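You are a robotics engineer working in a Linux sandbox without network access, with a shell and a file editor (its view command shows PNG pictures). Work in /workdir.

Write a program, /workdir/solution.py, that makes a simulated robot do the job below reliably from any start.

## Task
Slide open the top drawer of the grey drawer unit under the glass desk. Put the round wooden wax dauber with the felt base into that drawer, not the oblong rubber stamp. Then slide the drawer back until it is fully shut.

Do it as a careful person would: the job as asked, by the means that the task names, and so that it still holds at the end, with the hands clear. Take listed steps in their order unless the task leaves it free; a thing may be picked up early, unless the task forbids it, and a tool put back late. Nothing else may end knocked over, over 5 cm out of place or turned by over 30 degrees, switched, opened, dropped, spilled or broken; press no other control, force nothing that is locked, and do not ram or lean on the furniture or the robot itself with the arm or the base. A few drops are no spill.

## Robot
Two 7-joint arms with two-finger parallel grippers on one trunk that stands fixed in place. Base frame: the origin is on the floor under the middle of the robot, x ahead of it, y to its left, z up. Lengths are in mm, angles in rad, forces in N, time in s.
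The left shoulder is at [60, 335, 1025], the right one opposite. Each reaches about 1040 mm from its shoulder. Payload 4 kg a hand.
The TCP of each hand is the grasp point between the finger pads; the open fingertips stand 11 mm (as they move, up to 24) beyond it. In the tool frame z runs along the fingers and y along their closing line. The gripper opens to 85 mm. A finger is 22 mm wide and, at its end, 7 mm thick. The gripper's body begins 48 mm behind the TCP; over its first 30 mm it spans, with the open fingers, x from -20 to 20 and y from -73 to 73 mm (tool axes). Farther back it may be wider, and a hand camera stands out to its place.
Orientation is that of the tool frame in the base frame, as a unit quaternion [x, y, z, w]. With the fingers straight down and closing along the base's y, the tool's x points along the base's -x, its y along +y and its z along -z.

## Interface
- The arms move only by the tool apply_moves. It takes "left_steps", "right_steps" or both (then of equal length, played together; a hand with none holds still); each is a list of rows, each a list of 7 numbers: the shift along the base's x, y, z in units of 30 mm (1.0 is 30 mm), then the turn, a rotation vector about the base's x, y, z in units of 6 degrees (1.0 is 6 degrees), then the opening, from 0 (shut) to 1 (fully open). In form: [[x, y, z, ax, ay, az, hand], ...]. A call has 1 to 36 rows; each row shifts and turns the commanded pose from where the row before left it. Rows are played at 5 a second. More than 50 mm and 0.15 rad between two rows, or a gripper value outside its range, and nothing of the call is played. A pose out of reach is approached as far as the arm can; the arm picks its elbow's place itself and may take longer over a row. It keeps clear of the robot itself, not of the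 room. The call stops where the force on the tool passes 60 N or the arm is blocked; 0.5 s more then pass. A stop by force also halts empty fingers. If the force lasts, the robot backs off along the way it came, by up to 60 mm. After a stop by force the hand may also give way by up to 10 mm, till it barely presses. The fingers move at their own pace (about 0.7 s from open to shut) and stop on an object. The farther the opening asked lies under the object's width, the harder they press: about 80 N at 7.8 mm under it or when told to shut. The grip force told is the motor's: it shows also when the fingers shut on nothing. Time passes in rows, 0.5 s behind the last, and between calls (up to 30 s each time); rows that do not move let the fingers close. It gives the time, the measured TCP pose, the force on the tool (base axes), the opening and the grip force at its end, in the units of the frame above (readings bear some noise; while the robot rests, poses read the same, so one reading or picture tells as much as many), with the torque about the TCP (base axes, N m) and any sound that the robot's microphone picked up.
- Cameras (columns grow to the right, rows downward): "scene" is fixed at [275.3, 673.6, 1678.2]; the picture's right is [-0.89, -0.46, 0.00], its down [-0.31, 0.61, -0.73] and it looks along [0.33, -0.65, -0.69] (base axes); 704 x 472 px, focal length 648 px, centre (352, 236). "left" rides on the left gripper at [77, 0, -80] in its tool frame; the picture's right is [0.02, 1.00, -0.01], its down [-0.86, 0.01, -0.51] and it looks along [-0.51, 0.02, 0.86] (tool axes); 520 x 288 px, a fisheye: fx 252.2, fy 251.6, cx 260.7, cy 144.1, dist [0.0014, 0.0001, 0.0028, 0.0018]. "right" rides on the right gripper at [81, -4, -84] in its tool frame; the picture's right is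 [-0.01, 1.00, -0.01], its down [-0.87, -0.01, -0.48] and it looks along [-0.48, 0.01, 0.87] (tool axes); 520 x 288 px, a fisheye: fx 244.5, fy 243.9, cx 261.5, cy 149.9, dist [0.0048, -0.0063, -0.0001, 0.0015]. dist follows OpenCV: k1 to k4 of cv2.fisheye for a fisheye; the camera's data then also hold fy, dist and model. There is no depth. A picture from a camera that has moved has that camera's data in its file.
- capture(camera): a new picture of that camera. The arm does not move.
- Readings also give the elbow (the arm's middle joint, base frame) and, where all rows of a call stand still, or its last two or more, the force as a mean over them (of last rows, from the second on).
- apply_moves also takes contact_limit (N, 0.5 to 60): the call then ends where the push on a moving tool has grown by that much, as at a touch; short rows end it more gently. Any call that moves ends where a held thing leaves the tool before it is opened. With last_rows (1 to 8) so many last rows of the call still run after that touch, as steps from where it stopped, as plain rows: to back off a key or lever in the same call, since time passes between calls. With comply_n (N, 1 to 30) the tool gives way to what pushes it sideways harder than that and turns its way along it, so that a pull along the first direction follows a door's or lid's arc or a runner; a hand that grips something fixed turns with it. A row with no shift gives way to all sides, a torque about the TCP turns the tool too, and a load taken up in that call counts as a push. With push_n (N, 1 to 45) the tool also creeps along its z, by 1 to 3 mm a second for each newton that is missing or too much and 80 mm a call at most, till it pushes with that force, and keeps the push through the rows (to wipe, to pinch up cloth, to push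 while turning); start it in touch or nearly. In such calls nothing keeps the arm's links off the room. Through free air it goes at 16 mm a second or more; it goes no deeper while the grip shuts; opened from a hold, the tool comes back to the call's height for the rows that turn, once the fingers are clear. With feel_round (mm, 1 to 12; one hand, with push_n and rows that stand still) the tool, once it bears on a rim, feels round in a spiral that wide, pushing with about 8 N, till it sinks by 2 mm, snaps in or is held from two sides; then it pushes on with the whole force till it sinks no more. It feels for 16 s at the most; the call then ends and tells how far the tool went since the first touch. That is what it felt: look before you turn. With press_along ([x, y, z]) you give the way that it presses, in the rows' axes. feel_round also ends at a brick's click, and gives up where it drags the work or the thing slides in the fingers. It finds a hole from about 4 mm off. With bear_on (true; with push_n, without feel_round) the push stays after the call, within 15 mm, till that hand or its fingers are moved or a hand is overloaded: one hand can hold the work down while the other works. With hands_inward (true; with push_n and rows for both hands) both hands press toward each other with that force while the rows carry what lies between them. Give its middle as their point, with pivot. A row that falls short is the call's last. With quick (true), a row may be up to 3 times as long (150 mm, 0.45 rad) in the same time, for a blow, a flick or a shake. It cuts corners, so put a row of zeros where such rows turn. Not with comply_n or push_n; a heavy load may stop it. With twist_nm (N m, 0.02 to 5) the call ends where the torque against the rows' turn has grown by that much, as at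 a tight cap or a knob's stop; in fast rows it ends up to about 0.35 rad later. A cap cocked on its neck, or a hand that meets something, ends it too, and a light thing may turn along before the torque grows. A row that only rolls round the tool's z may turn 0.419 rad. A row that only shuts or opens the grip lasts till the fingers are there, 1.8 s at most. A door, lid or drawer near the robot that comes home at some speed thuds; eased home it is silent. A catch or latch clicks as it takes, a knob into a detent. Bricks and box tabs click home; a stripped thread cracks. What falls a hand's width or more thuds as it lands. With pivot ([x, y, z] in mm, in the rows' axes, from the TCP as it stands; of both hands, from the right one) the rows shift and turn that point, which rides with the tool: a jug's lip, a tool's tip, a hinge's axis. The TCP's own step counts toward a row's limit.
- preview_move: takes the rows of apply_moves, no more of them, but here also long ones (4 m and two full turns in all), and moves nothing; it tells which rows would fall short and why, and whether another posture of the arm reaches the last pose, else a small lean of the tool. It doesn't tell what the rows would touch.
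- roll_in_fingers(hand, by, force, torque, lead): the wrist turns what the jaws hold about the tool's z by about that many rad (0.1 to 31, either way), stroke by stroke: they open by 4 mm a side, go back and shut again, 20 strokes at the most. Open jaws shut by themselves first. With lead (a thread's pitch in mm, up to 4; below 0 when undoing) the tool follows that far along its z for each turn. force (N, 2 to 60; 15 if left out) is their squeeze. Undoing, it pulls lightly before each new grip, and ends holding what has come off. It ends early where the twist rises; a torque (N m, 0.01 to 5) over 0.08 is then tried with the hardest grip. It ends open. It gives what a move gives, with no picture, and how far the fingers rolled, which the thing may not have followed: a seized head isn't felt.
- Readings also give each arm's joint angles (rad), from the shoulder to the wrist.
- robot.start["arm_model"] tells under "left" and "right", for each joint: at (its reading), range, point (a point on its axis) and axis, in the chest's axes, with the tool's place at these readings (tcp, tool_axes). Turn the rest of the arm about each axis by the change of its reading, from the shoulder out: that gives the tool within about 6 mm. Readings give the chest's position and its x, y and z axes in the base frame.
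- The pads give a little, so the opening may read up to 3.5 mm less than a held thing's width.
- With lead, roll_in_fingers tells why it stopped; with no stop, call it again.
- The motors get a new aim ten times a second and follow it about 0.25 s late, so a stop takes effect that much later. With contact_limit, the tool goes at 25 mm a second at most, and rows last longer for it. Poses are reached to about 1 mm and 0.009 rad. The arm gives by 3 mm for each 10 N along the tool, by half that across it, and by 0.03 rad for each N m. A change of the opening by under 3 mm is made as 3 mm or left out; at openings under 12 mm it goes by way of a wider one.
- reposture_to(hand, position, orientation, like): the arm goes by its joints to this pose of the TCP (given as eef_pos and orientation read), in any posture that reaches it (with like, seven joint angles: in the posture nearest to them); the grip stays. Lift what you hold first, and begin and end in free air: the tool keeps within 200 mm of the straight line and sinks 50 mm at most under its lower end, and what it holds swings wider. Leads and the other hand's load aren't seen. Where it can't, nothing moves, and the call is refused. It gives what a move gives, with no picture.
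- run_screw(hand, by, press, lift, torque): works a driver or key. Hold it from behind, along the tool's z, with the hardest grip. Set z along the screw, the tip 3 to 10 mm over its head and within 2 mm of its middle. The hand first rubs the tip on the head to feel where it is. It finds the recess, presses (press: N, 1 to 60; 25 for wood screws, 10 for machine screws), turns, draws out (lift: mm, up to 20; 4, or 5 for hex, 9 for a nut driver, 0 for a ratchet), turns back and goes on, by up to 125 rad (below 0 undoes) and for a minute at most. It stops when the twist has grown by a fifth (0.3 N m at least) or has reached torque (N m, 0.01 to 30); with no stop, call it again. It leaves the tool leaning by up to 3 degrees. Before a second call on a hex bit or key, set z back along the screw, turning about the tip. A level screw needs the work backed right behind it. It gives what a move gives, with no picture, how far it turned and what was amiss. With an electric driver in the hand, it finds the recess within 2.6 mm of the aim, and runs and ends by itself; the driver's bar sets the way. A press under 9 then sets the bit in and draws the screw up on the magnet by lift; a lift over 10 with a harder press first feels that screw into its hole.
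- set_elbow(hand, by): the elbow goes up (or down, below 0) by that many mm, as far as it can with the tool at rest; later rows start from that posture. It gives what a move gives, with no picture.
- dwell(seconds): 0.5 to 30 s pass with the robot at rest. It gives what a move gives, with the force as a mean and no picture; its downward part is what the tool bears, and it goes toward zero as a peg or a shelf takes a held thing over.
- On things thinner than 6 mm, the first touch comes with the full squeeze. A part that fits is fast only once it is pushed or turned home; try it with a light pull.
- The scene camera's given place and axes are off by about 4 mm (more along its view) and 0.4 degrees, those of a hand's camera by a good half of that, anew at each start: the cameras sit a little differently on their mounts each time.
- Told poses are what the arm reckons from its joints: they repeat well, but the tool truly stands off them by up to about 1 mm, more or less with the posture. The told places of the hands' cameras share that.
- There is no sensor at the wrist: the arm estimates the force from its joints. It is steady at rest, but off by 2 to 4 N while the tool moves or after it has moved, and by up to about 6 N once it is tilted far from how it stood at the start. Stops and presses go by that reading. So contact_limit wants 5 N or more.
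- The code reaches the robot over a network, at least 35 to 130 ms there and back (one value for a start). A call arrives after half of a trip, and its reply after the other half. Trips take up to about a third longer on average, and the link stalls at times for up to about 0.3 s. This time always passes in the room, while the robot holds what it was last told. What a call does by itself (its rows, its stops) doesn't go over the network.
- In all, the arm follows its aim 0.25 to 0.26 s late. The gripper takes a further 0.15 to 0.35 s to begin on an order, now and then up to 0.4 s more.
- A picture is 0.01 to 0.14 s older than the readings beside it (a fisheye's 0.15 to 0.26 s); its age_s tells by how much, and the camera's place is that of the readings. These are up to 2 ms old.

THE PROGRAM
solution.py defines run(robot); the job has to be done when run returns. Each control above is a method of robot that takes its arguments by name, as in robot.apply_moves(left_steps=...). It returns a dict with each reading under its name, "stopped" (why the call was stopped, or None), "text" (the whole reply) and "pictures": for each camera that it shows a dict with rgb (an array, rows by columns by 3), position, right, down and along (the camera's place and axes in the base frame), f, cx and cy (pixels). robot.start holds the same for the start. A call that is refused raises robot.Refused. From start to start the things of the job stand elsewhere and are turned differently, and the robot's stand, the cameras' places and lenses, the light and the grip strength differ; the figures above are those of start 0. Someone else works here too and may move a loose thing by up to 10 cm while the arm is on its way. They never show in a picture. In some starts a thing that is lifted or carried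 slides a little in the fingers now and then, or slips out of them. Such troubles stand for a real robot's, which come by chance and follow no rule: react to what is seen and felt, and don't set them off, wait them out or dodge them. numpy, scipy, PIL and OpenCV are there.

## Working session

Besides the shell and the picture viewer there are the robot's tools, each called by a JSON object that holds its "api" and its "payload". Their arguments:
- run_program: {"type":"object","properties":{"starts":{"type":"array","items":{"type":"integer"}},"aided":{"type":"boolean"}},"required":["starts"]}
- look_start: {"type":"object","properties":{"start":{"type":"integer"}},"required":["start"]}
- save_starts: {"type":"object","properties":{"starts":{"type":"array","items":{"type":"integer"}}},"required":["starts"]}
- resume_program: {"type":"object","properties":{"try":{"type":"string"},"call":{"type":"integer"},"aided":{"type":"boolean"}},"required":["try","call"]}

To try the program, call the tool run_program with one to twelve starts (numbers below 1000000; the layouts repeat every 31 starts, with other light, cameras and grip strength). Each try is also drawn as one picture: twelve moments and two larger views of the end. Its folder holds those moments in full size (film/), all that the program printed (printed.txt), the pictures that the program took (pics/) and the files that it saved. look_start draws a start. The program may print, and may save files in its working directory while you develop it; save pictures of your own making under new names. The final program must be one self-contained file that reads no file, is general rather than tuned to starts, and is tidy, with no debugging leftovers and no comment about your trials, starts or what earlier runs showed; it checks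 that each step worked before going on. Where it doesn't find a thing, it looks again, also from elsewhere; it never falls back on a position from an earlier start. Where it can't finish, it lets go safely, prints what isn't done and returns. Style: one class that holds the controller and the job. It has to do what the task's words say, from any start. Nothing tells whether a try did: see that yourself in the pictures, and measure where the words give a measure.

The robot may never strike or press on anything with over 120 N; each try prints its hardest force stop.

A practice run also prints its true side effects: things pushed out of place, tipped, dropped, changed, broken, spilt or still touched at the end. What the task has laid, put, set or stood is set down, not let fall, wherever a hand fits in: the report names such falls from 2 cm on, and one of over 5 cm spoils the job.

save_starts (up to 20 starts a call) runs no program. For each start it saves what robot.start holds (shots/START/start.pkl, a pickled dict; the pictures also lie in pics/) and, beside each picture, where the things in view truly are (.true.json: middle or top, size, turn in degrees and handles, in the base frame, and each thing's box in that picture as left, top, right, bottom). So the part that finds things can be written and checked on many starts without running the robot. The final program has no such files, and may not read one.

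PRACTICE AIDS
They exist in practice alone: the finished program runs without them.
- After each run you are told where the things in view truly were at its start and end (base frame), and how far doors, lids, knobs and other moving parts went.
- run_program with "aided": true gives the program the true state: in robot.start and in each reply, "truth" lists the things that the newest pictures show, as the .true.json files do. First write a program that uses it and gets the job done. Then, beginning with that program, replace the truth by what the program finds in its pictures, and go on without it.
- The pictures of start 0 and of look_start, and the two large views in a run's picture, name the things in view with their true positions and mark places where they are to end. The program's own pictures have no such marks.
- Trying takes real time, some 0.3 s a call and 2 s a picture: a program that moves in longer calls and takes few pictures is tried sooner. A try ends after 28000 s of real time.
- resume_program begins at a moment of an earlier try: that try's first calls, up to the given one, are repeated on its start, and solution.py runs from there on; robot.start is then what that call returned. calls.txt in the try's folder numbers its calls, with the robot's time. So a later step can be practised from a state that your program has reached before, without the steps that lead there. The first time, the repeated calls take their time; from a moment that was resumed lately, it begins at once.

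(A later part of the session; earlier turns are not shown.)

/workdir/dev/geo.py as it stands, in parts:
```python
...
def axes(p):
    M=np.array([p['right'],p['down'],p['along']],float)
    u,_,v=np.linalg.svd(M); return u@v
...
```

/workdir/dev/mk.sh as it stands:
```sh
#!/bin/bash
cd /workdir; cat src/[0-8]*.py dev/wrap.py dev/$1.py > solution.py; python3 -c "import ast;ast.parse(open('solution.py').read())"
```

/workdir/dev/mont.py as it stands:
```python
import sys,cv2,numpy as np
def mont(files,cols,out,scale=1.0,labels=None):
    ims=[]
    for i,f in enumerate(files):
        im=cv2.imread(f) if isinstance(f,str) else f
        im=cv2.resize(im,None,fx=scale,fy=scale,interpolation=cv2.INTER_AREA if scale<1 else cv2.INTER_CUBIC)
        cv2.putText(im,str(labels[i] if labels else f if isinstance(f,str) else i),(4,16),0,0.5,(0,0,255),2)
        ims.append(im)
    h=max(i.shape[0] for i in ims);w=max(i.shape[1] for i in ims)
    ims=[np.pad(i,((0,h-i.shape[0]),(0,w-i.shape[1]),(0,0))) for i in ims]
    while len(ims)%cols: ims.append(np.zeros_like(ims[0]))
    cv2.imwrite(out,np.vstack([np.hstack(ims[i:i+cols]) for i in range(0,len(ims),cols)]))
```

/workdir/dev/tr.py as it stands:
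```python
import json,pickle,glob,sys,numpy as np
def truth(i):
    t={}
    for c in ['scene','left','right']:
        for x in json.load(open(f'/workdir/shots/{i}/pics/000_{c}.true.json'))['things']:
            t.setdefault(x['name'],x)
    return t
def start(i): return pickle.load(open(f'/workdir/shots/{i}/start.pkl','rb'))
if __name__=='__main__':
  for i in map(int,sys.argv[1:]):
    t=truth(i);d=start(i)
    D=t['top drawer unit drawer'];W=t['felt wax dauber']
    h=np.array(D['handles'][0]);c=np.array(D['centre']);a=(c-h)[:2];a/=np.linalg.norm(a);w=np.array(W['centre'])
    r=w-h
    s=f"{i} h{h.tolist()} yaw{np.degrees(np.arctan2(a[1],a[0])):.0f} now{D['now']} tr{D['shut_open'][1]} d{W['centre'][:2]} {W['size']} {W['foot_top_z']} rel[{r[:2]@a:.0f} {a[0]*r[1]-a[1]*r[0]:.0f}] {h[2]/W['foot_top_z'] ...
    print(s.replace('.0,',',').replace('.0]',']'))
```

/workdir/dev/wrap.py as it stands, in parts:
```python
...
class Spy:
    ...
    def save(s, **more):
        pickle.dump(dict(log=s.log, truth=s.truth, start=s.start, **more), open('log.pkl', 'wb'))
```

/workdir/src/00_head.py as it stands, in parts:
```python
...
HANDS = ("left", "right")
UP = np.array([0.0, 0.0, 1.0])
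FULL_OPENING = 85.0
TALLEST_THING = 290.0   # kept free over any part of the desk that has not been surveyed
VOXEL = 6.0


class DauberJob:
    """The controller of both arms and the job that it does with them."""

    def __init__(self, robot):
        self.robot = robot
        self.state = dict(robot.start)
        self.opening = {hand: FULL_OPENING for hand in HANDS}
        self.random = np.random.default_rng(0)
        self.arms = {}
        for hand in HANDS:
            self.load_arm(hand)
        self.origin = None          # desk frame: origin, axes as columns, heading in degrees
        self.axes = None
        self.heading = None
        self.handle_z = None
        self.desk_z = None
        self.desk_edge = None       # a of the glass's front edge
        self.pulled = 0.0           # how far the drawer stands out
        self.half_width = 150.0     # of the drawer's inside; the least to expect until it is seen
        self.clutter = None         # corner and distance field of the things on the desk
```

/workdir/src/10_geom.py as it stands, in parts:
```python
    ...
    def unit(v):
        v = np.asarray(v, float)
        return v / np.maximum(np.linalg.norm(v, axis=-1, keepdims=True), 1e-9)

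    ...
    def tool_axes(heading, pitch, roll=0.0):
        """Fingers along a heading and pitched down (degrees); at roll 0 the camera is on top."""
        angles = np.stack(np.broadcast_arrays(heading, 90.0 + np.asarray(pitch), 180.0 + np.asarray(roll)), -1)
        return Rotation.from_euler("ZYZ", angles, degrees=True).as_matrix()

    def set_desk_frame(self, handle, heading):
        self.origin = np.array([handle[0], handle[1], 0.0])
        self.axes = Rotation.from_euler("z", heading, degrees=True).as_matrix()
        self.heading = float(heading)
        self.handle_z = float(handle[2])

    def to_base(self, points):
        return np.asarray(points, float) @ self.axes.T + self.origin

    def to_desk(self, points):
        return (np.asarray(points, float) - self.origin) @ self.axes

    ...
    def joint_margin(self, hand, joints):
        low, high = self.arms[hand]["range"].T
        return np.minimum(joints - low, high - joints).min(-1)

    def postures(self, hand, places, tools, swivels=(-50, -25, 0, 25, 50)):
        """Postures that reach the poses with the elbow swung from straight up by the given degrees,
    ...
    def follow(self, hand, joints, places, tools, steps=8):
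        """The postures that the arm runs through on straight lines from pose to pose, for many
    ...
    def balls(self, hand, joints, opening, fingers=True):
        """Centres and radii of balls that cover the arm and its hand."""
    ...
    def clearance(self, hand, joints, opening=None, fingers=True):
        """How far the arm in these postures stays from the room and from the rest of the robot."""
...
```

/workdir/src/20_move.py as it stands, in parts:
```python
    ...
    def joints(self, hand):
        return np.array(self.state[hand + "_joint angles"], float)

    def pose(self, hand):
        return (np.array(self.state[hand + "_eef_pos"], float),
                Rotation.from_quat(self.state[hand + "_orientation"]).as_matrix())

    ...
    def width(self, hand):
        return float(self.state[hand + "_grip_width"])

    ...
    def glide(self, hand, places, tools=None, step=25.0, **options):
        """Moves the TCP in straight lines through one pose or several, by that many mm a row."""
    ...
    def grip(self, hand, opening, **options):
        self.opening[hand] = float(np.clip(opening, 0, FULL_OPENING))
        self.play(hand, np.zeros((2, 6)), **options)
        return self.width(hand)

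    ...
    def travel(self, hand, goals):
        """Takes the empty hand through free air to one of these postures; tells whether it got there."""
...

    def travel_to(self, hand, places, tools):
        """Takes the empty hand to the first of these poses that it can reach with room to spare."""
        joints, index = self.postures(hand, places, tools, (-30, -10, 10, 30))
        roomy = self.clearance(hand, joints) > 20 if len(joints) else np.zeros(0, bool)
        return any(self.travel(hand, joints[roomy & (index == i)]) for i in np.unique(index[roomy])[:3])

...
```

View /workdir/dev/o.png

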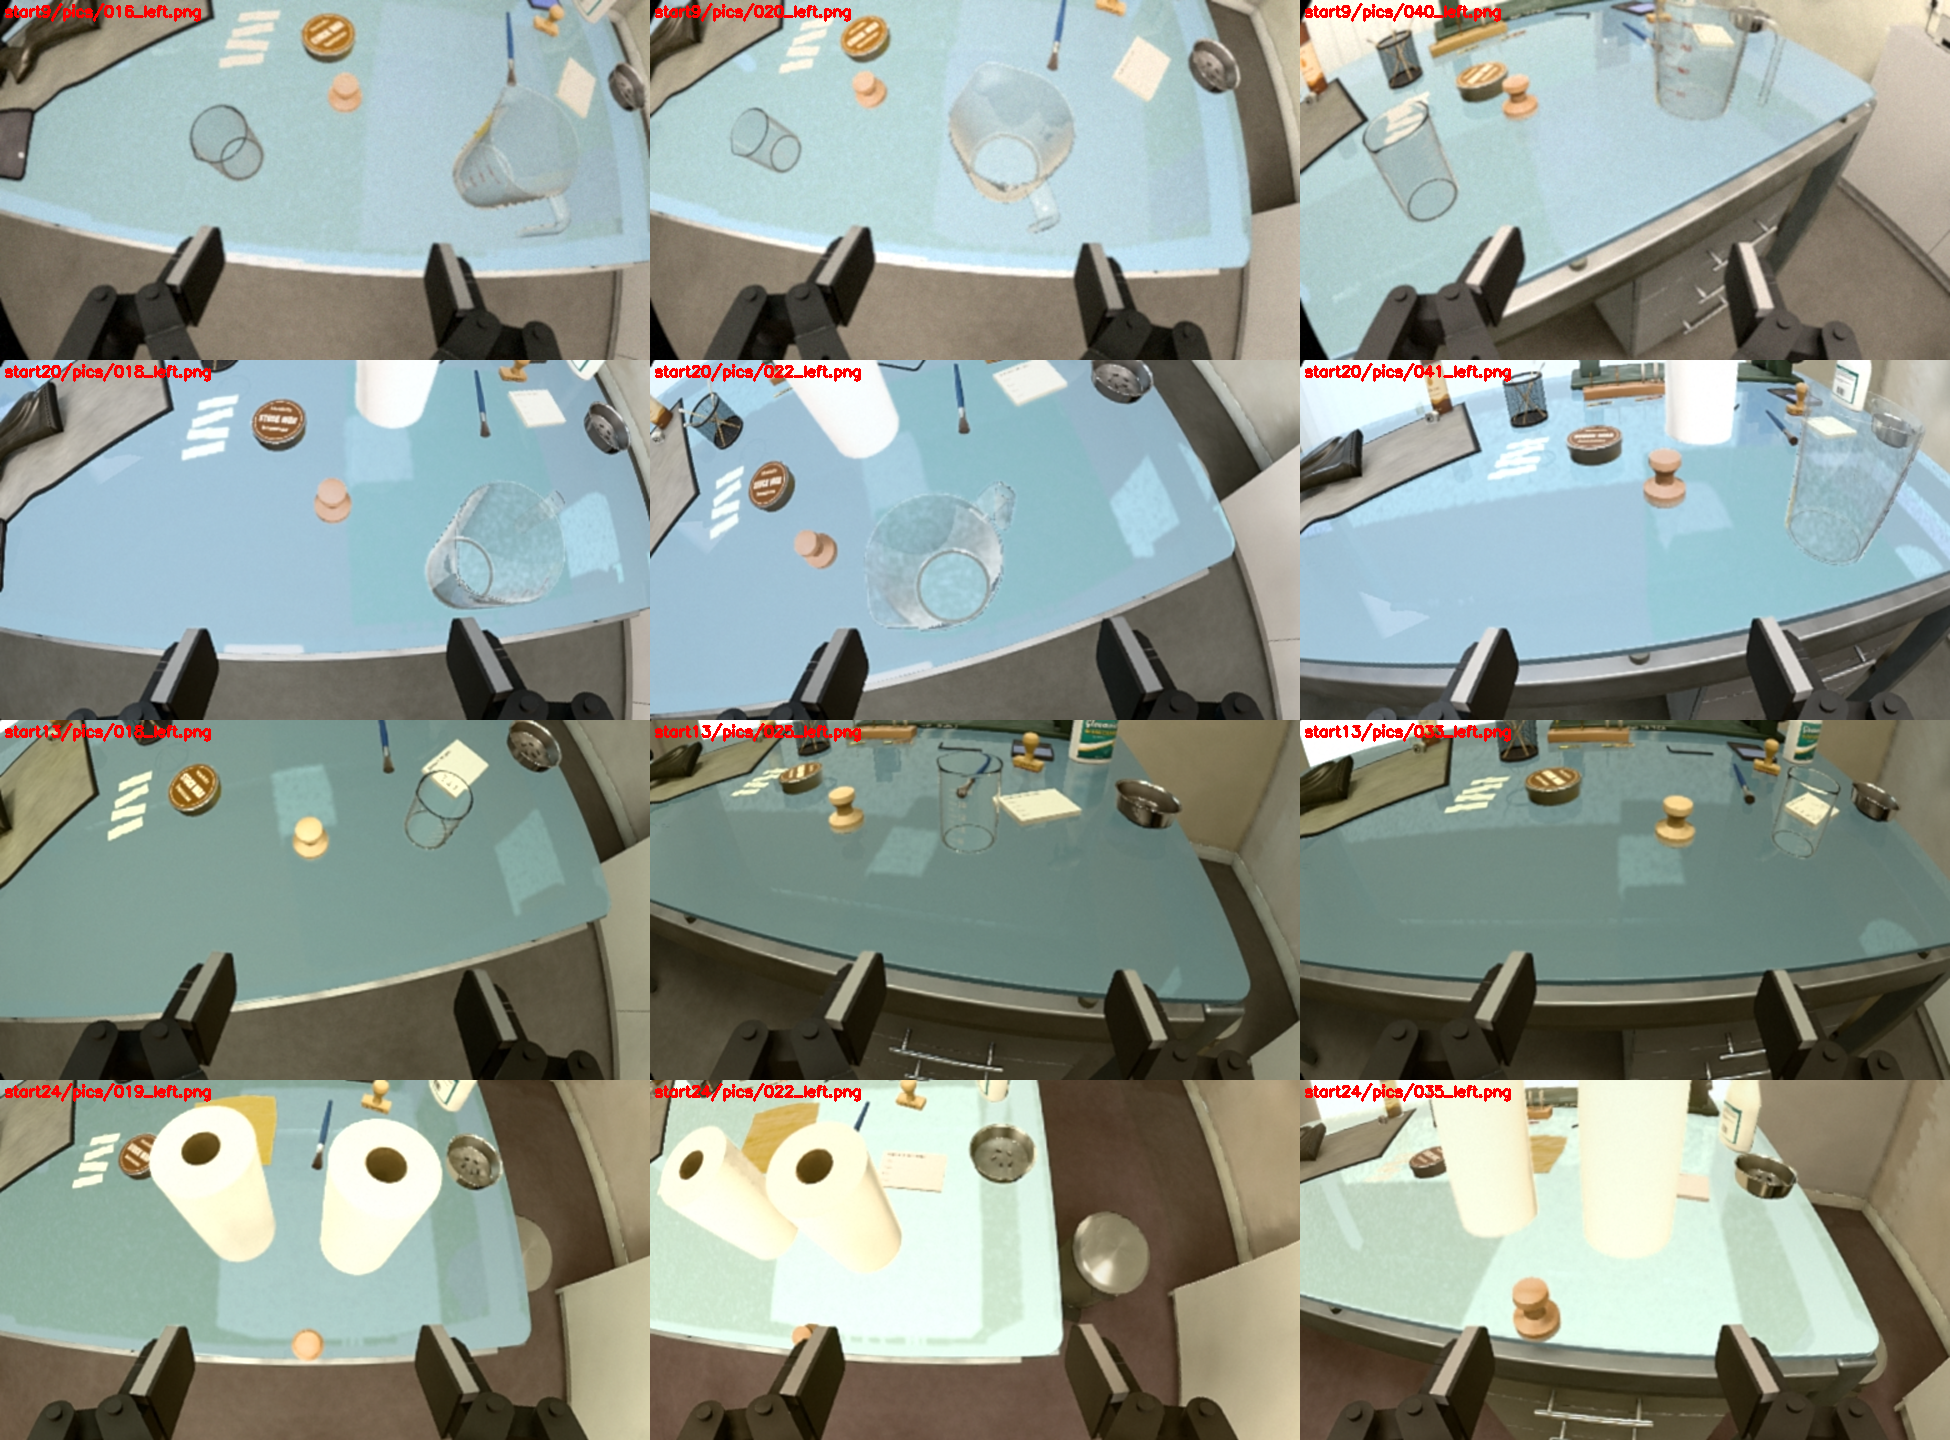

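```bash
cd /workdir; cat > src/30_cam.py <<'E'
    # ------------------------------------------------------------------ cameras

    def capture(self, camera):
        return self.prepare(camera, self.robot.capture(camera=camera)["pictures"][camera])

    def prepare(self, camera, picture):
        """Adds the camera's axes, smooth colours and a mask of what the hand itself doesn't hide."""
        view = dict(picture, camera=camera, position=np.array(picture["position"], float))
        u, _, v = np.linalg.svd([picture["right"], picture["down"], picture["along"]])
        view["axes"] = u @ v
        view["focal"] = np.array([picture["f"], picture.get("fy", picture["f"])])
        view["centre"] = np.array([picture["cx"], picture["cy"]]) - 0.5
        view["colour"] = cv2.GaussianBlur(np.asarray(picture["rgb"], np.float32), (0, 0), 0.7)
        view["light"] = np.log(view["colour"].mean(2) + 20)
        rows, columns = view["light"].shape
        view["rays"] = self.rays(view, np.stack(np.meshgrid(np.arange(columns), np.arange(rows)), -1))
        hidden = view["rays"] @ view["axes"][2] < 0.55
        for hand in HANDS:
            centres, radii = self.balls(hand, self.joints(hand), self.width(hand))
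            for offset, radius in zip(centres - view["position"], radii + (2 if hand == camera else 15)):
                if np.linalg.norm(offset) > radius + 35:
                    hidden |= view["rays"] @ offset > np.sqrt(offset @ offset - radius ** 2)
        view["open"] = (~hidden).astype(np.float32)
        return view

    @staticmethod
    def lens(view, angle):
        return 1 + sum(k * angle ** (2 * i + 2) for i, k in enumerate(view["dist"]))

    def project(self, view, points):
        local = (points - view["position"]) @ view["axes"].T
        if view.get("model") == "fisheye":
            radius = np.hypot(local[..., :1], local[..., 1:2]) + 1e-9
            angle = np.arctan2(radius, local[..., 2:])
            scale = angle * self.lens(view, np.minimum(angle, 1.3)) / radius
        else:
            scale = 1 / np.maximum(local[..., 2:], 1.0)
        return view["centre"] + view["focal"] * scale * local[..., :2]

    def rays(self, view, pixels):
        flat = (np.asarray(pixels, float) - view["centre"]) / view["focal"]
        if view.get("model") == "fisheye":
            radius = angle = np.linalg.norm(flat, axis=-1, keepdims=True) + 1e-9
            for _ in range(4):
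                angle = radius / self.lens(view, np.minimum(angle, 1.3))
            flat = flat * np.tan(angle) / radius
        return self.unit(flat @ view["axes"][:2] + view["axes"][2])

    @staticmethod
    def at_height(view, rays, z):
        return view["position"] + rays * ((z - view["position"][2]) / np.minimum(rays[..., 2], -1e-3))[..., None]

    @staticmethod
    def sample(image, pixels, outside=0.0):
        """The values of a one-channel picture at these pixels."""
        return ndimage.map_coordinates(image, [pixels[..., 1], pixels[..., 0]], np.float32, order=1, cval=outside)

    def best_fit(self, score, guess, spread, rounds=14, count=120):
        """Maximises a score of many parameter sets at once by a narrowing random search."""
        mean, cover = np.array(guess, float), np.diag(np.square(spread, dtype=float))
        for _ in range(rounds):
            trials = self.random.multivariate_normal(mean, cover, count)
            best = trials[np.argsort(-score(trials))[:count // 6]]
            cover = 0.3 * cover + 0.7 * (best - mean).T @ (best - mean) / len(best)
            mean = best.mean(0)
        return mean, float(score(mean[None])[0])

E
cat > src/40_handle.py <<'E'
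    # ------------------------------------------------------------------ finding the drawers

    def bar_contrast(self, view, middles, headings, lengths):
        """How well a bright level bar of that middle, heading and length shows in the view (0 to 1)."""
        angle = np.radians(headings)
        along = np.stack([-np.sin(angle), np.cos(angle), 0 * angle], -1)
        across = self.unit(np.cross(middles - view["position"], along))
        half = np.asarray(lengths, float)[..., None] / 2
        stations = np.concatenate([half * np.linspace(-0.96, 0.96, 10), half + [7, 35], -half - [7, 35]], -1)
        offsets = np.array([-11.5, -4, 0, 4, 11.5])
        points = (middles[..., None, None, :] + stations[..., None, None] * along[..., None, None, :]
                  + offsets[:, None] * across[..., None, None, :])
        pixels = self.project(view, points)
        light = self.sample(view["light"], pixels, 9.0)
        sides = light[..., [0, 4]]
        ridge = light[..., 1:4].mean(-1) - 0.7 * sides.max(-1) - 0.3 * sides.min(-1)
        ridge = np.tanh(np.maximum(ridge, 0) / 0.25) * self.sample(view["open"], pixels[..., 2, :])
        return np.maximum(ridge[..., :10].mean(-1) - 0.8 * ridge[..., 10:].mean(-1), 0)

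    def handles_contrast(self, views, fits):
        """Contrast per view, fit and bar of three bars under each other; a fit holds the top bar's
        x, y and z, the heading, the bars' length and their spacing as a part of that z."""
        middles = fits[:, None, :3] - (fits[:, 2] * fits[:, 5])[:, None, None] * np.outer([0, 1, 2], UP)
        return np.array([self.bar_contrast(view, middles, fits[:, 3:4], fits[:, 4:5]) for view in views])

    def bar_guesses(self, view):
        """Fits that would explain the view's short bright lines as a top handle, at any height."""
        light = cv2.GaussianBlur(view["light"], (0, 0), 1.2)
        x, y = np.meshgrid(np.arange(-20, 21), np.arange(-20, 21))
        angles, lines = np.radians(np.arange(0, 180, 5)), []
        for angle in angles:
            along, across = x * np.cos(angle) + y * np.sin(angle), y * np.cos(angle) - x * np.sin(angle)
            strips = [np.exp(-(along / 13) ** 4 - (across - shift) ** 2) for shift in (0, -5, 5)]
            middle, one, other = (cv2.filter2D(light, -1, strip / strip.sum()) for strip in strips)
            lines.append(middle - np.maximum(one, other))
        strength = np.max(lines, 0) * view["open"]
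        rows, columns = np.nonzero((strength == ndimage.maximum_filter(strength, 11)) & (strength > 0.04))
        order = np.argsort(-strength[rows, columns])[:60]
        pixels = np.stack([columns[order], rows[order]], -1)[:, None]
        angle = angles[np.argmax(lines, 0)[rows[order], columns[order]]][:, None]
        heights = np.arange(340.0, 680.0, 7.0)
        here, beside = (self.at_height(view, self.rays(view, pixels + shift), heights).reshape(-1, 3)
                        for shift in (0, np.stack([np.cos(angle), np.sin(angle)], -1)))
        along = self.unit(beside - here)
        inward = np.cross(along, UP)
        inward *= np.sign((inward * here).sum(1, keepdims=True))
        near = (np.hypot(*here.T[:2]) < 1250) & ((inward * here).sum(1) > 450) & (inward[:, 0] > 0)
        rest = np.column_stack([np.degrees(np.arctan2(inward[:, 1], inward[:, 0])), np.tile([175, 0.285], (len(here), 1))])
        return np.vstack([np.hstack([here + shift * along, rest])[near] for shift in (-50, -25, 0, 25, 50)])

    def find_handles(self, views):
        """The fit of the unit's three handles, or None unless two views agree on it."""
        def score(fits):
            return np.sqrt(self.handles_contrast(views, fits).sum(2) + 0.3).sum(0)

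        guesses = np.vstack([self.bar_guesses(view) for view in views])
        if not len(guesses):
            return None
        scores = np.concatenate([score(part) for part in np.array_split(guesses, len(guesses) // 2000 + 1)])
        fits = []
        for _ in range(4):
            guess = guesses[np.argmax(scores)]
            scores[np.linalg.norm(guesses[:, :3] - guess[:3], axis=1) < 40] = 0
            fits.append(self.best_fit(score, guess, [6, 6, 6, 2, 10, 0.004]))
        fit = max(fits, key=lambda found: found[1])[0]
        contrast = self.handles_contrast(views, fit[None])[:, 0]
        return fit if (contrast.max(1) > 0.2).sum() >= 2 and contrast.max(0).min() > 0.15 else None

E
cat > dev/off.py <<'E'
import sys,glob,pickle,time;sys.path.insert(0,'/workdir/dev')
from tr import *
from mont import *
exec(''.join(open(f).read() for f in sorted(glob.glob('/workdir/src/[0-8]*.py'))))
np.set_printoptions(precision=2,suppress=True,linewidth=220)
class Rb: pass
def job(st):
    r=Rb();r.start=st;return DauberJob(r)
def true_handle(t):
    D=t['top drawer unit drawer'];H=np.array(D['handles'][0]);a=np.array(D['centre'])-H
    return H,np.degrees(np.arctan2(a[1],a[0]))
def load(d):
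    L=pickle.load(open(d+'/log.pkl','rb'));j=job(L['start']);n=int(d.rstrip('/').split('start')[-1]);t=truth(n%31)
    for x in L['start'].get('truth') or []: t[x['name']]=x
    V=[dict(j.prepare(c,p),tag='start',n=0) for c,p in L['start']['pictures'].items()]
    for tag,k,c,p,st in L['log']:
        j.state.update(st);V.append(dict(j.prepare(c,p),tag=tag,n=k,st=st))
    return j,V,t,L,n
E
cat > dev/t_handle.py <<'E'
from off import *
from multiprocessing import Pool
def f(i):
    st=start(i);j=job(st);V=[j.prepare(c,p) for c,p in st['pictures'].items()];t0=time.time()
    fit=j.find_handles(V);H,y=true_handle(truth(i))
    if fit is None: return f'{i} NONE'
    j.set_desk_frame(H,y)
    return f"{i} {((fit[:3]-H)@j.axes).round(0)} {fit[3]-y:.1f} L{fit[4]:.0f} {fit[5]:.3f} {(j.handles_contrast(V,fit[None])[:,0].ravel()*10).astype(int)} {time.time()-t0:.0f}s"
if __name__=='__main__':
    for s in Pool(2).imap(f,list(map(int,sys.argv[1:]))): print(s)
E
cd dev; OMP_NUM_THREADS=1 python3 t_handle.py $(seq 0 37) 41 42
```

```text
0 [ 64. -32.  96.] -4.8 L146 0.269 [6 9 6 0 7 4 0 0 7] 4s
1 [-22.  -7.   9.] -0.0 L158 0.285 [9 9 0 0 0 5 0 0 5] 4s
2 NONE
3 [-30.  27.  40.] -0.4 L185 0.292 [6 6 6 5 0 5 7 0 6] 4s
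4 NONE
5 NONE
6 [-26.  20.  39.] -1.1 L167 0.297 [6 7 0 6 0 5 7 0 7] 4s
7 [-3.  1. 12.] -1.0 L170 0.290 [0 0 6 8 7 0 8 7 0] 4s
8 NONE
9 [ 36. -55. 100.] -4.3 L155 0.267 [7 7 8 2 0 0 4 4 4] 4s
10 [-9. -3. 11.] -2.5 L161 0.275 [8 7 0 8 7 0 0 0 1] 4s
11 NONE
12 NONE
13 NONE
14 [-28.  -1.  45.] 2.2 L165 0.302 [6 6 0 8 0 6 6 0 6] 4s
15 NONE
16 [-29.  13.  45.] -3.5 L173 0.293 [0 7 0 7 0 6 7 0 8] 4s
17 NONE
18 [-9. -4. 13.] -0.0 L190 0.269 [9 8 2 8 8 0 8 7 0] 4s
19 [54. -6. 67.] -5.2 L152 0.283 [0 0 0 5 8 7 5 7 7] 4s
20 [-26.  28.  43.] -1.6 L180 0.279 [6 7 0 6 0 3 5 4 0] 4s
21 NONE
22 NONE
23 [-5. -7. 18.] 1.3 L161 0.269 [7 7 0 5 7 0 0 0 6] 4s
24 NONE
25 NONE
26 NONE
27 [-1.  2.  6.] -1.2 L165 0.279 [7 7 2 5 6 0 5 5 0] 4s
28 NONE
29 NONE
30 [-12.   1.  32.] -0.4 L189 0.306 [7 0 6 7 4 6 3 5 5] 4s
31 NONE
32 [   5.   -2. -140.] 1.6 L162 0.278 [0 3 0 6 0 7 6 0 6] 4s
33 NONE
34 NONE
35 NONE
36 [  9. -19. 110.] -6.3 L150 0.241 [5 6 7 3 5 5 1 0 0] 4s
37 NONE
41 NONE
42 NONE
```

```bash
cd /workdir/dev; cat > t.py <<'E'
from off import *
from scipy.signal import find_peaks
for i in [0,1,2,4,8,9,11,14,20,24,26,30]:
    st=start(i);j=job(st);V=[j.prepare(c,p) for c,p in st['pictures'].items()]
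    H,y=true_handle(truth(i));z=np.arange(50,700.)
    M=np.column_stack([z*0+H[0],z*0+H[1],z])
    c=ndimage.gaussian_filter1d(sum(j.bar_contrast(v,M,np.array(y),z*0+175) for v in V),2)
    p=find_peaks(c,0.6,distance=30)[0]
    print(i,H[2],z[p],(z[p]/H[2]).round(3).tolist(),c[p])
E
python3 t.py
```

```text
0 578.0 [181. 411. 600.] [0.313, 0.711, 1.038] [1.04 1.38 0.76]
1 495.0 [116. 153. 319. 350. 491.] [0.234, 0.309, 0.644, 0.707, 0.992] [0.73 1.12 0.81 1.15 1.28]
2 528.0 [171. 378. 528.] [0.324, 0.716, 1.0] [1.49 1.31 1.56]
4 541.0 [168. 386. 544.] [0.311, 0.713, 1.006] [1.3  2.03 2.17]
8 543.0 [176. 390. 546.] [0.324, 0.718, 1.006] [1.83 2.42 2.57]
9 529.0 [154. 370. 524.] [0.291, 0.699, 0.991] [1.19 1.39 1.41]
11 464.0 [139. 326. 460.] [0.3, 0.703, 0.991] [2.19 2.   1.79]
14 518.0 [150. 366. 516.] [0.29, 0.707, 0.996] [1.29 1.19 1.38]
20 583.0 [113. 187. 356. 416. 546. 587.] [0.194, 0.321, 0.611, 0.714, 0.937, 1.007] [0.8  1.19 0.75 1.16 0.67 1.05]
24 457.0 [133. 316. 452.] [0.291, 0.691, 0.989] [1.62 1.56 1.76]
26 419.0 [131. 303. 424.] [0.313, 0.723, 1.012] [1.63 1.36 0.77]
30 456.0 [136. 173. 330. 460.] [0.298, 0.379, 0.724, 1.009] [1.49 0.74 1.58 1.37]
```

```bash
cd /workdir; python3 - <<'E'
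p='src/40_handle.py';s=open(p).read()
s=s.replace("the bars' length and their spacing as a part of that z.","the bars' length and the lower bars' heights as parts of that z.")
s=s.replace("middles = fits[:, None, :3] - (fits[:, 2] * fits[:, 5])[:, None, None] * np.outer([0, 1, 2], UP)","middles = np.repeat(fits[:, None, :3], 3, 1)\n        middles[:, 1:, 2] *= fits[:, 5:]")
s=s.replace("rest = np.column_stack([np.degrees(np.arctan2(inward[:, 1], inward[:, 0])), np.tile([175, 0.285], (len(here), 1))])","rest = np.column_stack([np.degrees(np.arctan2(inward[:, 1], inward[:, 0])),\n                                np.tile([175, 0.71, 0.31], (len(here), 1))])")
s=s.replace("[6, 6, 6, 2, 10, 0.004]","[6, 6, 6, 2, 10, 0.004, 0.006]")
open(p,'w').write(s)
E
cd dev; OMP_NUM_THREADS=1 python3 t_handle.py $(seq 0 37) 41 42
```

```text
0 [-9.  0.  7.] -0.4 L186 0.725 [0 0 0 9 8 5 1 8 6] 4s
1 [ 1. -4. -4.] -0.3 L161 0.712 [0 0 0 6 5 6 7 6 6] 4s
2 [-1.  1.  3.] -1.3 L161 0.716 [7 6 6 8 4 6 5 6 6] 4s
3 [  7.   2. -11.] -0.2 L177 0.706 [4 3 2 8 7 6 7 7 7] 4s
4 [-3. -3.  5.] -0.8 L186 0.715 [7 8 2 8 7 6 7 7 6] 4s
5 [ 0.  0. -3.] -0.1 L175 0.707 [8 7 7 7 6 7 7 6 5] 5s
6 [-6.  5. -2.] -0.9 L178 0.712 [6 5 4 7 7 7 6 4 4] 4s
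7 [ 3. -1. 11.] -0.2 L172 0.694 [7 0 0 0 6 8 6 8 7] 4s
8 [ 0. -2.  3.] 0.7 L183 0.711 [9 9 4 9 9 8 9 8 7] 4s
9 [-1. -4. -4.] -0.6 L189 0.706 [6 6 4 5 5 5 6 3 4] 5s
10 [ -7. -15.  10.] 5.0 L129 0.719 [7 6 5 8 7 7 0 0 3] 4s
11 [ 4.  3. -7.] 0.7 L164 0.706 [9 9 9 3 5 8 8 6 6] 4s
12 [ 3. -1. -4.] -1.6 L193 0.702 [8 8 5 7 7 6 7 7 7] 4s
13 [-8. -1.  6.] -0.6 L181 0.720 [8 7 0 8 8 7 7 8 7] 4s
14 [-15.   3.  16.] 2.9 L176 0.723 [6 6 1 9 6 6 2 2 6] 4s
15 [-3. -0.  1.] 0.3 L189 0.714 [9 9 8 8 7 7 8 6 5] 4s
16 [  1.   1. -13.] -0.7 L195 0.699 [8 6 0 7 6 7 4 4 7] 4s
17 [-4. -1.  8.] 0.1 L166 0.718 [8 8 8 7 7 6 7 7 6] 4s
18 [-10.  -2.  14.] -0.2 L185 0.726 [9 8 6 9 8 8 8 7 6] 4s
19 [  3.   2. -20.] -0.3 L210 0.727 [7 0 0 6 7 7 0 5 7] 4s
20 [ 12.  19. -19.] -3.9 L170 0.701 [1 1 3 6 7 7 7 4 6] 4s
21 [ 0. -3.  0.] -0.1 L189 0.715 [8 8 6 9 8 6 8 6 3] 4s
22 [-3.  4.  6.] 0.7 L173 0.716 [6 6 6 8 8 7 7 7 7] 4s
23 [ 7. -3.  4.] 0.9 L156 0.720 [7 7 0 5 7 8 0 1 7] 4s
24 [ 2.  1. -8.] 0.5 L178 0.696 [5 5 1 6 6 7 6 4 7] 4s
25 [-6.  3. 16.] -0.3 L173 0.728 [8 7 7 8 7 7 8 7 6] 4s
26 [-22.   7.  26.] 1.3 L185 0.730 [7 7 6 6 5 0 6 6 0] 4s
27 [ 2. 14.  1.] -2.6 L137 0.716 [7 6 6 6 5 6 6 5 5] 4s
28 [-4.  1.  5.] 0.1 L185 0.717 [9 8 8 7 6 6 7 7 7] 5s
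29 [3. 1. 4.] -1.5 L175 0.706 [8 7 7 7 8 8 7 6 6] 4s
30 [-4.  1. 11.] -1.2 L167 0.727 [5 5 5 7 8 7 5 6 6] 5s
31 [ 18.  -8. -20.] -0.8 L192 0.697 [6 6 5 7 5 3 1 8 7] 4s
32 [1. 1. 6.] 0.2 L161 0.719 [1 0 0 7 7 7 7 6 6] 4s
33 [-5.  2.  7.] 0.4 L176 0.720 [7 7 0 8 6 7 3 7 5] 4s
34 [-7. -3. 16.] 1.1 L185 0.733 [5 6 4 6 4 6 7 5 5] 4s
35 [ 3. -2. -3.] -1.0 L182 0.712 [9 8 8 8 5 5 6 4 2] 4s
36 [ -3. -14. -18.] 1.2 L155 0.703 [5 7 5 5 6 4 0 0 0] 4s
37 [-7. -4.  8.] -0.7 L189 0.724 [5 6 0 6 7 6 6 7 7] 4s
41 [ 8.  3. -8.] -0.4 L161 0.705 [9 8 7 7 5 5 7 8 8] 4s
42 [0. 3. 6.] -0.0 L163 0.718 [8 8 7 8 8 8 0 7 6] 4s
```

```bash
cd /workdir; python3 - <<'E'
p='src/20_move.py';s=open(p).read()
i=s.index("    def travel_to(")
s=s[:i]+'''    def travel_to(self, hand, places, tools, ranks):
        """Takes the empty hand to one of these poses: of those with room to spare, one of lowest rank."""
        joints, index = self.postures(hand, places, tools, (-45, -25, -8, 8, 25, 45))
        if not len(joints):
            return False
        ranks, roomy = np.asarray(ranks)[index], self.clearance(hand, joints) > 25
        return any(self.travel(hand, joints[roomy & (ranks == rank)]) for rank in np.unique(ranks[roomy])[:3])

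    def park(self, hand):
        """Draws the arm up in front of its own shoulder, out of the other one's way."""
        side = np.sign(self.arms[hand]["shoulder"][1])
        x, y, z, roll = np.array(list(itertools.product((380, 440), (420, 300), (1230, 1300), (-90, 0, 90, 180)))).T
        places = np.column_stack([x, side * y, z])
        if np.linalg.norm(places - self.pose(hand)[0], axis=1).min() < 10:
            return True
        return self.travel_to(hand, places, self.tool_axes(0, 85, roll), np.arange(len(z)) // 4)

    def look(self, hand, eye, heading, pitch, rolls=(0,)):
        """A view by the hand's camera from about this place and direction of the desk frame, or None."""
        start = self.robot.start
        mount = Rotation.from_quat(start[hand + "_orientation"]).inv().apply(
            np.subtract(start["pictures"][hand]["position"], start[hand + "_eef_pos"]))
        eye = self.to_base(eye)
        nearer = self.unit(self.arms[hand]["shoulder"] + [250, 0, 100] - eye)
        give, spin, roll = np.array(list(itertools.product((0, 40, 90), (0, -25, 25), rolls))).T
        tools = self.tool_axes(self.heading + heading, pitch, roll + spin) @ CAMERA_SQUINT
        if self.travel_to(hand, eye + np.outer(give, nearer) - tools @ mount, tools, give + np.abs(spin)):
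            return self.capture(hand)
        return None

    def nearer_hand(self, point):
        return min(HANDS, key=lambda hand: np.linalg.norm(self.arms[hand]["shoulder"] - self.to_base(point)))

'''
open(p,'w').write(s)
p='src/00_head.py';s=open(p).read()
s=s.replace("TALLEST_THING =","CAMERA_SQUINT = Rotation.from_euler(\"y\", 30, degrees=True).as_matrix()   # from a hand camera's view to its tool\nTALLEST_THING =")
s=s.replace('''    def __init__(self, robot):''','''    class Stuck(Exception):
        """A step can't be done."""

    def __init__(self, robot):''')
open(p,'w').write(s)
p='src/40_handle.py';s=open(p).read()
s=s.replace("        fit = max(fits, key=lambda found: found[1])[0]\n","        fit = max(fits, key=lambda found: found[1])[0]\n        fit, _ = self.best_fit(score, fit, [8, 8, 6, 2, 20, 0.004, 0.006], 20, 240)\n")
s+='''    def measure_handles(self, views, guess):
        """Refines a fit with close views, or gives None if they don't show the bars."""
        def score(fits):
            return np.sqrt(self.handles_contrast(views, fits) + 0.1).sum((0, 2))

        trials = guess + self.random.normal(0, [16, 12, 16, 1.5, 8, 0.008, 0.012], (12000, 7))
        fit, _ = self.best_fit(score, trials[np.argmax(score(trials))], [4, 6, 4, 1.5, 15, 0.006, 0.008], 25, 240)
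        return fit if (self.handles_contrast(views, fit[None])[:, 0, :2] > 0.15).sum(0).min() >= 2 else None

'''
open(p,'w').write(s)
E
cat > src/70_drawer.py <<'E'
    # ------------------------------------------------------------------ working the drawer

    def plan_stroke(self, hand, goal):
        """The roomiest way to hold the handle while the drawer slides to the goal:
        its clearance, the postures to begin from and the tool's axes."""
        pitch, roll, slant = np.array(list(itertools.product(range(25, 61, 5), (-90, 90), range(-30, 31, 10)))).T
        tools = self.tool_axes(self.heading, pitch, roll) @ Rotation.from_euler("y", slant, degrees=True).as_matrix()
        here, there = self.to_base([(-self.pulled, 0, self.handle_z), (-goal, 0, self.handle_z)])
        fingers = tools[:, :, 2]
        joints, index = self.postures(hand, here - HANDLE_STANDOFF * fingers, tools, range(-60, 61, 20))
        if not len(joints):
            return -np.inf, None, None
        route = np.stack([here + 0 * fingers, there + 0 * fingers, there - HANDLE_RELEASE * fingers], 1)
        paths, able = self.follow(hand, joints, route[index], np.repeat(tools[index, None], 3, 1))
        pulled, self.pulled = self.pulled, min(self.pulled, goal)
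        room = np.where(able, self.clearance(hand, paths, HANDLE_OPENING, fingers=False).min(1), -np.inf)
        self.pulled = pulled
        merit = (np.minimum(room, 28) - 0.15 * np.abs(slant[index]) - 2 * np.linalg.norm(joints - self.joints(hand), axis=1)
                 + 20 * np.minimum(self.joint_margin(hand, paths).min(1), 0.5))
        best = np.argmax(merit)
        return room[best], joints[[best]], tools[index[best]]

    def take_handle(self, hand, joints, tool):
        """Grips the middle of the top handle; tells whether the bar is between the fingers."""
        if not self.travel(hand, joints):
            return False
        self.grip(hand, HANDLE_OPENING)
        bar = self.to_base((-self.pulled, 0, self.handle_z))
        self.glide(hand, bar - 40 * tool[:, 2], tool, 15)
        if not self.glide(hand, bar - 3 * tool[:, 2], tool, 5, contact_limit=10):
            if 6 < self.grip(hand, 0, comply_n=8) < 20:
                return True
        self.release_handle(hand)
        return False

    def release_handle(self, hand):
        self.grip(hand, HANDLE_OPENING)
        place, tool = self.pose(hand)
        self.glide(hand, place - HANDLE_RELEASE * tool[:, 2], step=12)
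        self.grip(hand, FULL_OPENING)

E
python3 - <<'E'
p='/workdir/src/00_head.py';s=open(p).read()
s=s.replace("VOXEL = 6.0\n","VOXEL = 6.0\nHANDLE_OPENING = 42.0   # of the fingers as they go over the bar\nHANDLE_STANDOFF = 80.0  # the hand begins this far from the bar\nHANDLE_RELEASE = 45.0   # and draws back this far from it\n")
open(p,'w').write(s)
E
cat > dev/e3.py <<'E'

def run(robot):
    r = Spy(robot); j = DauberJob(r)
    try:
        D = r.truth['top drawer unit drawer']; H = np.array(D['handles'][0]); a = np.array(D['centre']) - H
        W = r.truth['felt wax dauber']
        V=[j.prepare(c,p) for c,p in robot.start['pictures'].items()]
        fit=j.find_handles(V)
        j.set_desk_frame(fit[:3], fit[3]); j.desk_z = W['foot_top_z'][0]; j.desk_edge = -45
        for h in HANDS: print('park', j.park(h))
        r.tag = 'park'; j.capture('scene')
        r.tag='first'; j.look('left',(-60,260,fit[2]/.66+480),0,80)
        r.tag='handle'; h=j.nearer_hand((-200,0,500))
        V=[j.look(h,(-290,0,fit[2]+210),0,42,(-90,90,180)),j.look(h,(-250,0,fit[2]+30),0,18,(-90,90,180))]
        fit=j.measure_handles([v for v in V if v],fit)
        j.set_desk_frame(fit[:3], fit[3])
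        print('HANDLE',[bool(v) for v in V],-j.to_desk(H)+[0,0,fit[2]],round(fit[3]-np.degrees(np.arctan2(a[1], a[0])),2),fit[4:])
        for goal in (320,280,200):
            room,q,tool=j.plan_stroke(h,goal); print('STROKE',goal,room,q,None if tool is None else tool[:,2]@j.axes)
            if room>12: break
        print('took',j.take_handle(h,q,tool))
        p0=j.pose(h)[0]
        j.glide(h,p0-j.axes[:,0]*4,step=3,comply_n=10)
        j.glide(h,p0-j.axes[:,0]*20,step=5,comply_n=10)
        j.glide(h,p0-j.axes[:,0]*goal,step=15,comply_n=10)
        print('PULLED',(j.pose(h)[0]-p0)@j.axes)
        j.pulled=goal; j.release_handle(h)
        if h=='right': print('park',j.park(h))
        r.tag='open'; j.capture('scene'); print('NOW',r.truth['top drawer unit drawer']['now'])
        w = j.to_desk(W['centre'])
        r.tag = 'high'
        for b in (480,260,40): print('look',bool(j.look('left', (20, b, j.desk_z + 460),0, 80)))
        r.tag='inside'
        print('look',bool(j.look('left', (-210, 60, j.desk_z + 130),-20, 82)))
        for k,x in r.truth.items():
            if 'inside' in k: print('INSIDE',j.to_desk(x['top']),x['top'][2]/H[2],x['size'])
        r.tag = 'low'
        for b in (-240, -80, 80, 240): print('look',bool(j.look('left', (-160, w[1] + b, j.desk_z + 240), -b / 12,45)))
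    finally: r.save(); print(' '*3000)
E
dev/mk.sh e3
```

```text
(no output)
```

{"api": "run_program", "payload": {"starts": [1,10,20], "aided": true}}

```text
start 1: the program ran to its end; ended at 114 s after 57 calls; force stops 0; side effects: none; picture: runs/006_start1/film.png
truly, at the start (base frame, mm): top drawer unit drawer middle [982.0, -274.0, 482.0], slid to 0.0 (shut 0.0, open 438.0); felt wax dauber middle [987.0, 105.0, 759.0], turned -97.0 degrees
truly, at the end (base frame, mm): top drawer unit drawer middle [782.0, -251.0, 482.0], slid to 201.2 (shut 0.0, open 438.0); felt wax dauber middle [987.0, 105.0, 759.0], turned -97.0 degrees; top drawer unit drawer inside top [840.0, -258.0, 470.0], turned -97.0 degrees; kit case lid middle [967.0, 661.0, 757.0], turned to 189.6 degrees (shut 0.0, open 200.0); cleaning patch middle [1059.0, 157.0, 735.0], its own corners [[1050.0, 189.0, 737.0], [1051.0, 124.0, 735.0], [1068.0, 124.0, 735.0], [1067.0, 190.0, 735.0]], 100% lying open
truly, parts that move: top drawer unit drawer slides from 0 (shut) to 438 (open) mm: 0 at the start, 0 to 201.2 on the way, 201.2 at the end; middle drawer unit drawer slides from 0 (shut) to 438 (open) mm: 0 at the start, 0 to 0 on the way, 0 at the end; bottom drawer unit drawer slides from 0 (shut) to 438 (open) mm: 0 at the start, 0 to 0 on the way, 0 at the end; kit case lid turns from 0 (shut) to 200 (open) degrees: 189.6 at the start, 189.6 to 189.6 on the way, 189.6 at the end

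start 10: the program ran to its end; ended at 126 s after 61 calls; force stops 0; side effects: none; picture: runs/006_start10/film.png
truly, at the start (base frame, mm): top drawer unit drawer middle [684.0, 743.0, 424.0], slid to 0.0 (shut 0.0, open 394.0); felt wax dauber middle [300.0, 754.0, 690.0], turned 149.0 degrees; kitchen roll middle [506.0, 715.0, 770.0], turned -61.0 degrees; bore oil refill bottle cap middle [390.0, 908.0, 786.0], turned 154.0 degrees
truly, at the end (base frame, mm): top drawer unit drawer middle [684.0, 743.0, 424.0], slid to 0.0 (shut 0.0, open 394.0); felt wax dauber middle [300.0, 754.0, 690.0], turned 149.0 degrees; bath concentrate bottle cap middle [245.0, 913.0, 786.0], turned -112.0 degrees; bath concentrate bottle middle [245.0, 913.0, 729.0], turned -112.0 degrees; bore oil refill bottle cap middle [390.0, 908.0, 786.0], turned 154.0 degrees; bore oil refill bottle middle [390.0, 908.0, 729.0], turned 154.0 degrees; cleaning patch middle [349.0, 1036.0, 669.0], its own corners [[317.0, 1046.0, 670.0], [374.0, 1012.0, 668.0], [382.0, 1026.0, 668.0], [325.0, 1060.0, 669.0]], 100% lying open; cleaning patch middle [370.0, 1057.0, 669.0], its own corners [[340.0, 1073.0, 669.0], [389.0, 1028.0, 668.0], [401.0, 1040.0, 668.0], [352.0, 1085.0, 670.0]], 100% lying open; cleaning patch middle [392.0, 1078.0, 669.0], its own corners [[358.0, 1086.0, 668.0], [417.0, 1055.0, 669.0], [425.0, 1070.0, 670.0], [366.0, 1101.0, 668.0]], 100% lying open; stock wax tin lid middle [459.0, 987.0, 690.0], turned -92.0 degrees; stock wax tin middle [459.0, 987.0, 679.0], turned -92.0 degrees; kitchen roll middle [506.0, 715.0, 770.0], turned -61.0 degrees
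truly, parts that move: top drawer unit drawer slides from 0 (shut) to 394 (open) mm: 0 at the start, 0 to 0 on the way, 0 at the end; middle drawer unit drawer slides from 0 (shut) to 394 (open) mm: 0 at the start, 0 to 0 on the way, 0 at the end; bottom drawer unit drawer slides from 0 (shut) to 394 (open) mm: 0 at the start, 0 to 0 on the way, 0 at the end; spray bottle trigger turns from 0 (shut) to 20 (open) degrees: -0 at the start, -0 to -0 on the way, -0 at the end

start 20: the program ran to its end; ended at 125 s after 58 calls; force stops 0; side effects: none; picture: runs/006_start20/film.png
truly, at the start (base frame, mm): top drawer unit drawer middle [969.0, -208.0, 568.0], slid to 0.0 (shut 0.0, open 501.0); felt wax dauber middle [916.0, 80.0, 885.0], turned 83.0 degrees
truly, at the end (base frame, mm): top drawer unit drawer middle [651.0, -175.0, 568.0], slid to 319.9 (shut 0.0, open 501.0); felt wax dauber middle [916.0, 80.0, 885.0], turned 83.0 degrees; top drawer unit drawer inside top [717.0, -182.0, 554.0], turned -96.0 degrees; cleaning patch middle [1050.0, 275.0, 855.0], its own corners [[1040.0, 312.0, 856.0], [1042.0, 237.0, 854.0], [1061.0, 238.0, 854.0], [1059.0, 312.0, 855.0]], 100% lying open; cleaning patch middle [1083.0, 268.0, 855.0], its own corners [[1080.0, 306.0, 855.0], [1067.0, 233.0, 854.0], [1085.0, 229.0, 854.0], [1099.0, 303.0, 856.0]], 100% lying open; measuring jug middle [803.0, -97.0, 935.0], turned -64.0 degrees
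truly, parts that move: top drawer unit drawer slides from 0 (shut) to 501 (open) mm: 0 at the start, 0 to 320 on the way, 319.9 at the end; middle drawer unit drawer slides from 0 (shut) to 501 (open) mm: 0 at the start, 0 to 0 on the way, 0 at the end
```

```bash
cd /workdir; for d in runs/006*; do echo $d; grep -v -E '^ +$|repos|True$' $d/printed.txt | cut -c1-200; done
```

```text
runs/006_start1
HANDLE [True, True] [-3.74 -3.97  0.45] -0.0 [161.12   0.71   0.32]
STROKE 320 -0.7381842360503796 [[ 0.41  1.62 -0.3   1.08  1.69  1.1   2.62]] [ 0.61 -0.5  -0.61]
STROKE 280 9.988900328427402 [[0.59 1.63 0.01 1.11 1.51 0.94 2.46]] [ 0.66 -0.5  -0.56]
STROKE 200 32.998191775145706 [[0.57 1.65 0.01 1.36 2.   1.02 1.9 ]] [ 0.81 -0.34 -0.47]
   # 20 apply right 51.7 n2 [686.6, -217.3, 533.2] F [-0.1, -0.6, 0.8] w 42.5 el [ 420. -116.  990.]  
   # 21 apply right 52.9 n3 [716.6, -234.2, 514.2] F [-0.4, -0.8, -0.4] w 42.5 el [ 427. -133.  969.]  
   # 22 apply right 55.0 n8 [745.2, -250.9, 496.7] F [-1.1, 0.0, 0.6] w 42.5 el [ 432. -150.  945.]  
   # 23 apply right 56.6 n2 [746.2, -250.9, 498.5] F [0.4, -0.2, 3.1] w 11.1 el [ 432. -150.  946.]  
   # 24 apply right 57.5 n2 [744.0, -250.2, 498.6] F [1.7, -1.5, 3.2] w 11.1 el [ 432. -149.  947.]  
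   # 25 apply right 58.9 n4 [724.9, -248.3, 498.4] F [1.7, -0.6, 2.9] w 11.1 el [ 428. -140.  951.]  
   # 26 apply right 61.9 n12 [546.0, -227.6, 498.1] F [-0.3, -0.1, 5.5] w 11.1 el [374. -61. 947.]  
PULLED [-201.55    0.65   -0.4 ]
   # 27 apply right 64.3 n2 [546.0, -227.6, 498.1] F [-0.2, -0.6, 0.5] w 41.4 el [374. -61. 947.]  
   # 28 apply right 65.6 n4 [511.0, -208.9, 517.6] F [-0.5, 0.1, -0.9] w 41.4 el [357. -39. 962.]  
   # 29 apply right 67.2 n2 [511.5, -209.1, 516.8] F [0.1, 0.4, -0.4] w 85.1 el [357. -39. 962.]  
NOW 201.2
INSIDE [ 92.31   3.92 470.  ] 0.9494949494949495 [316.0, 448.0]
runs/006_start10
HANDLE [True, True] [  9.49 -13.56  -3.45] 1.31 [138.78   0.7    0.28]
STROKE 320 26.49614824457504 [[ 0.37  1.8   0.25  1.5  -1.39 -0.83  1.43]] [ 0.85  0.17 -0.49]
   # 21 apply left 49.7 n2 [540.1, 515.7, 471.0] F [1.0, 1.0, -0.1] w 41.6 el [442. 185. 925.]  
   # 22 apply left 50.9 n3 [555.7, 546.6, 450.3] F [-0.9, 2.9, 1.8] w 41.6 el [446. 213. 904.]  
   # 23 apply left 53.1 n8 [566.0, 568.8, 437.1] F [-1.2, 1.3, 0.8] w 41.6 el [446. 231. 889.] stopped in row 8 (left hand): the force on the tool changed by as much as was asked; the commanded pose n
   # 24 apply left 54.1 n2 [566.0, 568.8, 437.2] F [-1.2, 1.2, 0.2] w 41.6 el [446. 231. 890.]  
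   # 25 apply left 55.5 n4 [548.8, 534.0, 459.7] F [0.5, 2.4, -1.0] w 41.6 el [444. 200. 913.]  
   # 26 apply left 57.2 n2 [548.9, 534.1, 459.7] F [0.5, 2.7, -0.1] w 84.8 el [444. 200. 913.]  
took False
   # 27 apply left 58.2 n2 [546.9, 530.2, 459.8] F [-1.2, 3.1, 0.6] w 84.8 el [443. 197. 913.]  
   # 28 apply left 59.6 n4 [537.0, 519.2, 460.3] F [1.5, 3.4, 0.7] w 84.8 el [440. 187. 913.]  
   # 29 apply left 64.4 n21 [356.0, 279.3, 459.7] F [-0.1, 2.7, 1.1] w 84.8 el [330.  27. 913.]  
PULLED [-319.58    0.22    0.  ]
   # 30 apply left 66.0 n2 [355.9, 279.6, 459.6] F [0.7, 2.5, -0.8] w 41.6 el [329.  26. 913.]  
   # 31 apply left 67.4 n4 [338.8, 244.2, 482.4] F [0.4, 2.9, 0.2] w 41.6 el [317.   9. 934.]  
   # 32 apply left 69.0 n2 [338.9, 244.5, 482.3] F [0.3, 3.0, 0.2] w 85.1 el [317.  10. 934.]  
NOW 0.0
look False
look False
look False
runs/006_start20
HANDLE [True, True] [ 6.02 -1.58  2.47] -0.35 [190.27   0.71   0.31]
STROKE 320 13.909890083729628 [[ 0.41  1.3  -0.34  1.45 -1.47 -0.98 -0.57]] [ 0.6  -0.34 -0.72]
   # 20 apply right 56.5 n2 [667.0, -150.9, 643.5] F [-2.0, -0.6, 1.7] w 42.0 el [ 433. -171. 1139.]  
   # 21 apply right 57.8 n3 [688.4, -167.4, 613.5] F [-2.8, -1.7, 1.4] w 42.0 el [ 443. -178. 1110.]  
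   # 22 apply right 60.2 n8 [710.6, -181.4, 587.8] F [-1.0, 0.5, 1.7] w 42.0 el [ 451. -186. 1083.]  
   # 23 apply right 61.8 n2 [705.5, -180.4, 584.5] F [-7.6, 0.9, 2.2] w 12.8 el [ 451. -185. 1082.]  
   # 24 apply right 62.8 n2 [705.5, -180.4, 584.4] F [-0.6, 3.3, 0.1] w 12.8 el [ 451. -185. 1082.]  
   # 25 apply right 64.4 n5 [687.7, -178.7, 584.4] F [3.2, -0.1, -4.6] w 12.8 el [ 448. -179. 1088.]  
   # 26 apply right 69.2 n21 [387.0, -148.1, 584.0] F [0.8, -4.0, -7.2] w 12.8 el [ 355.  -36. 1084.]  
PULLED [-320.12   -2.35   -0.5 ]
   # 27 apply right 71.5 n2 [387.1, -148.1, 584.0] F [1.1, -0.7, 0.9] w 42.4 el [ 355.  -36. 1084.]  
   # 28 apply right 72.9 n4 [360.9, -127.4, 619.3] F [-1.5, -0.8, -0.3] w 42.4 el [ 334.  -24. 1117.]  
   # 29 apply right 74.5 n2 [360.7, -127.5, 619.4] F [-2.0, -0.9, -0.1] w 85.2 el [ 334.  -24. 1117.]  
NOW 319.9
look False
INSIDE [  5.02   1.77 554.  ] 0.9502572898799314 [368.0, 514.0]
```

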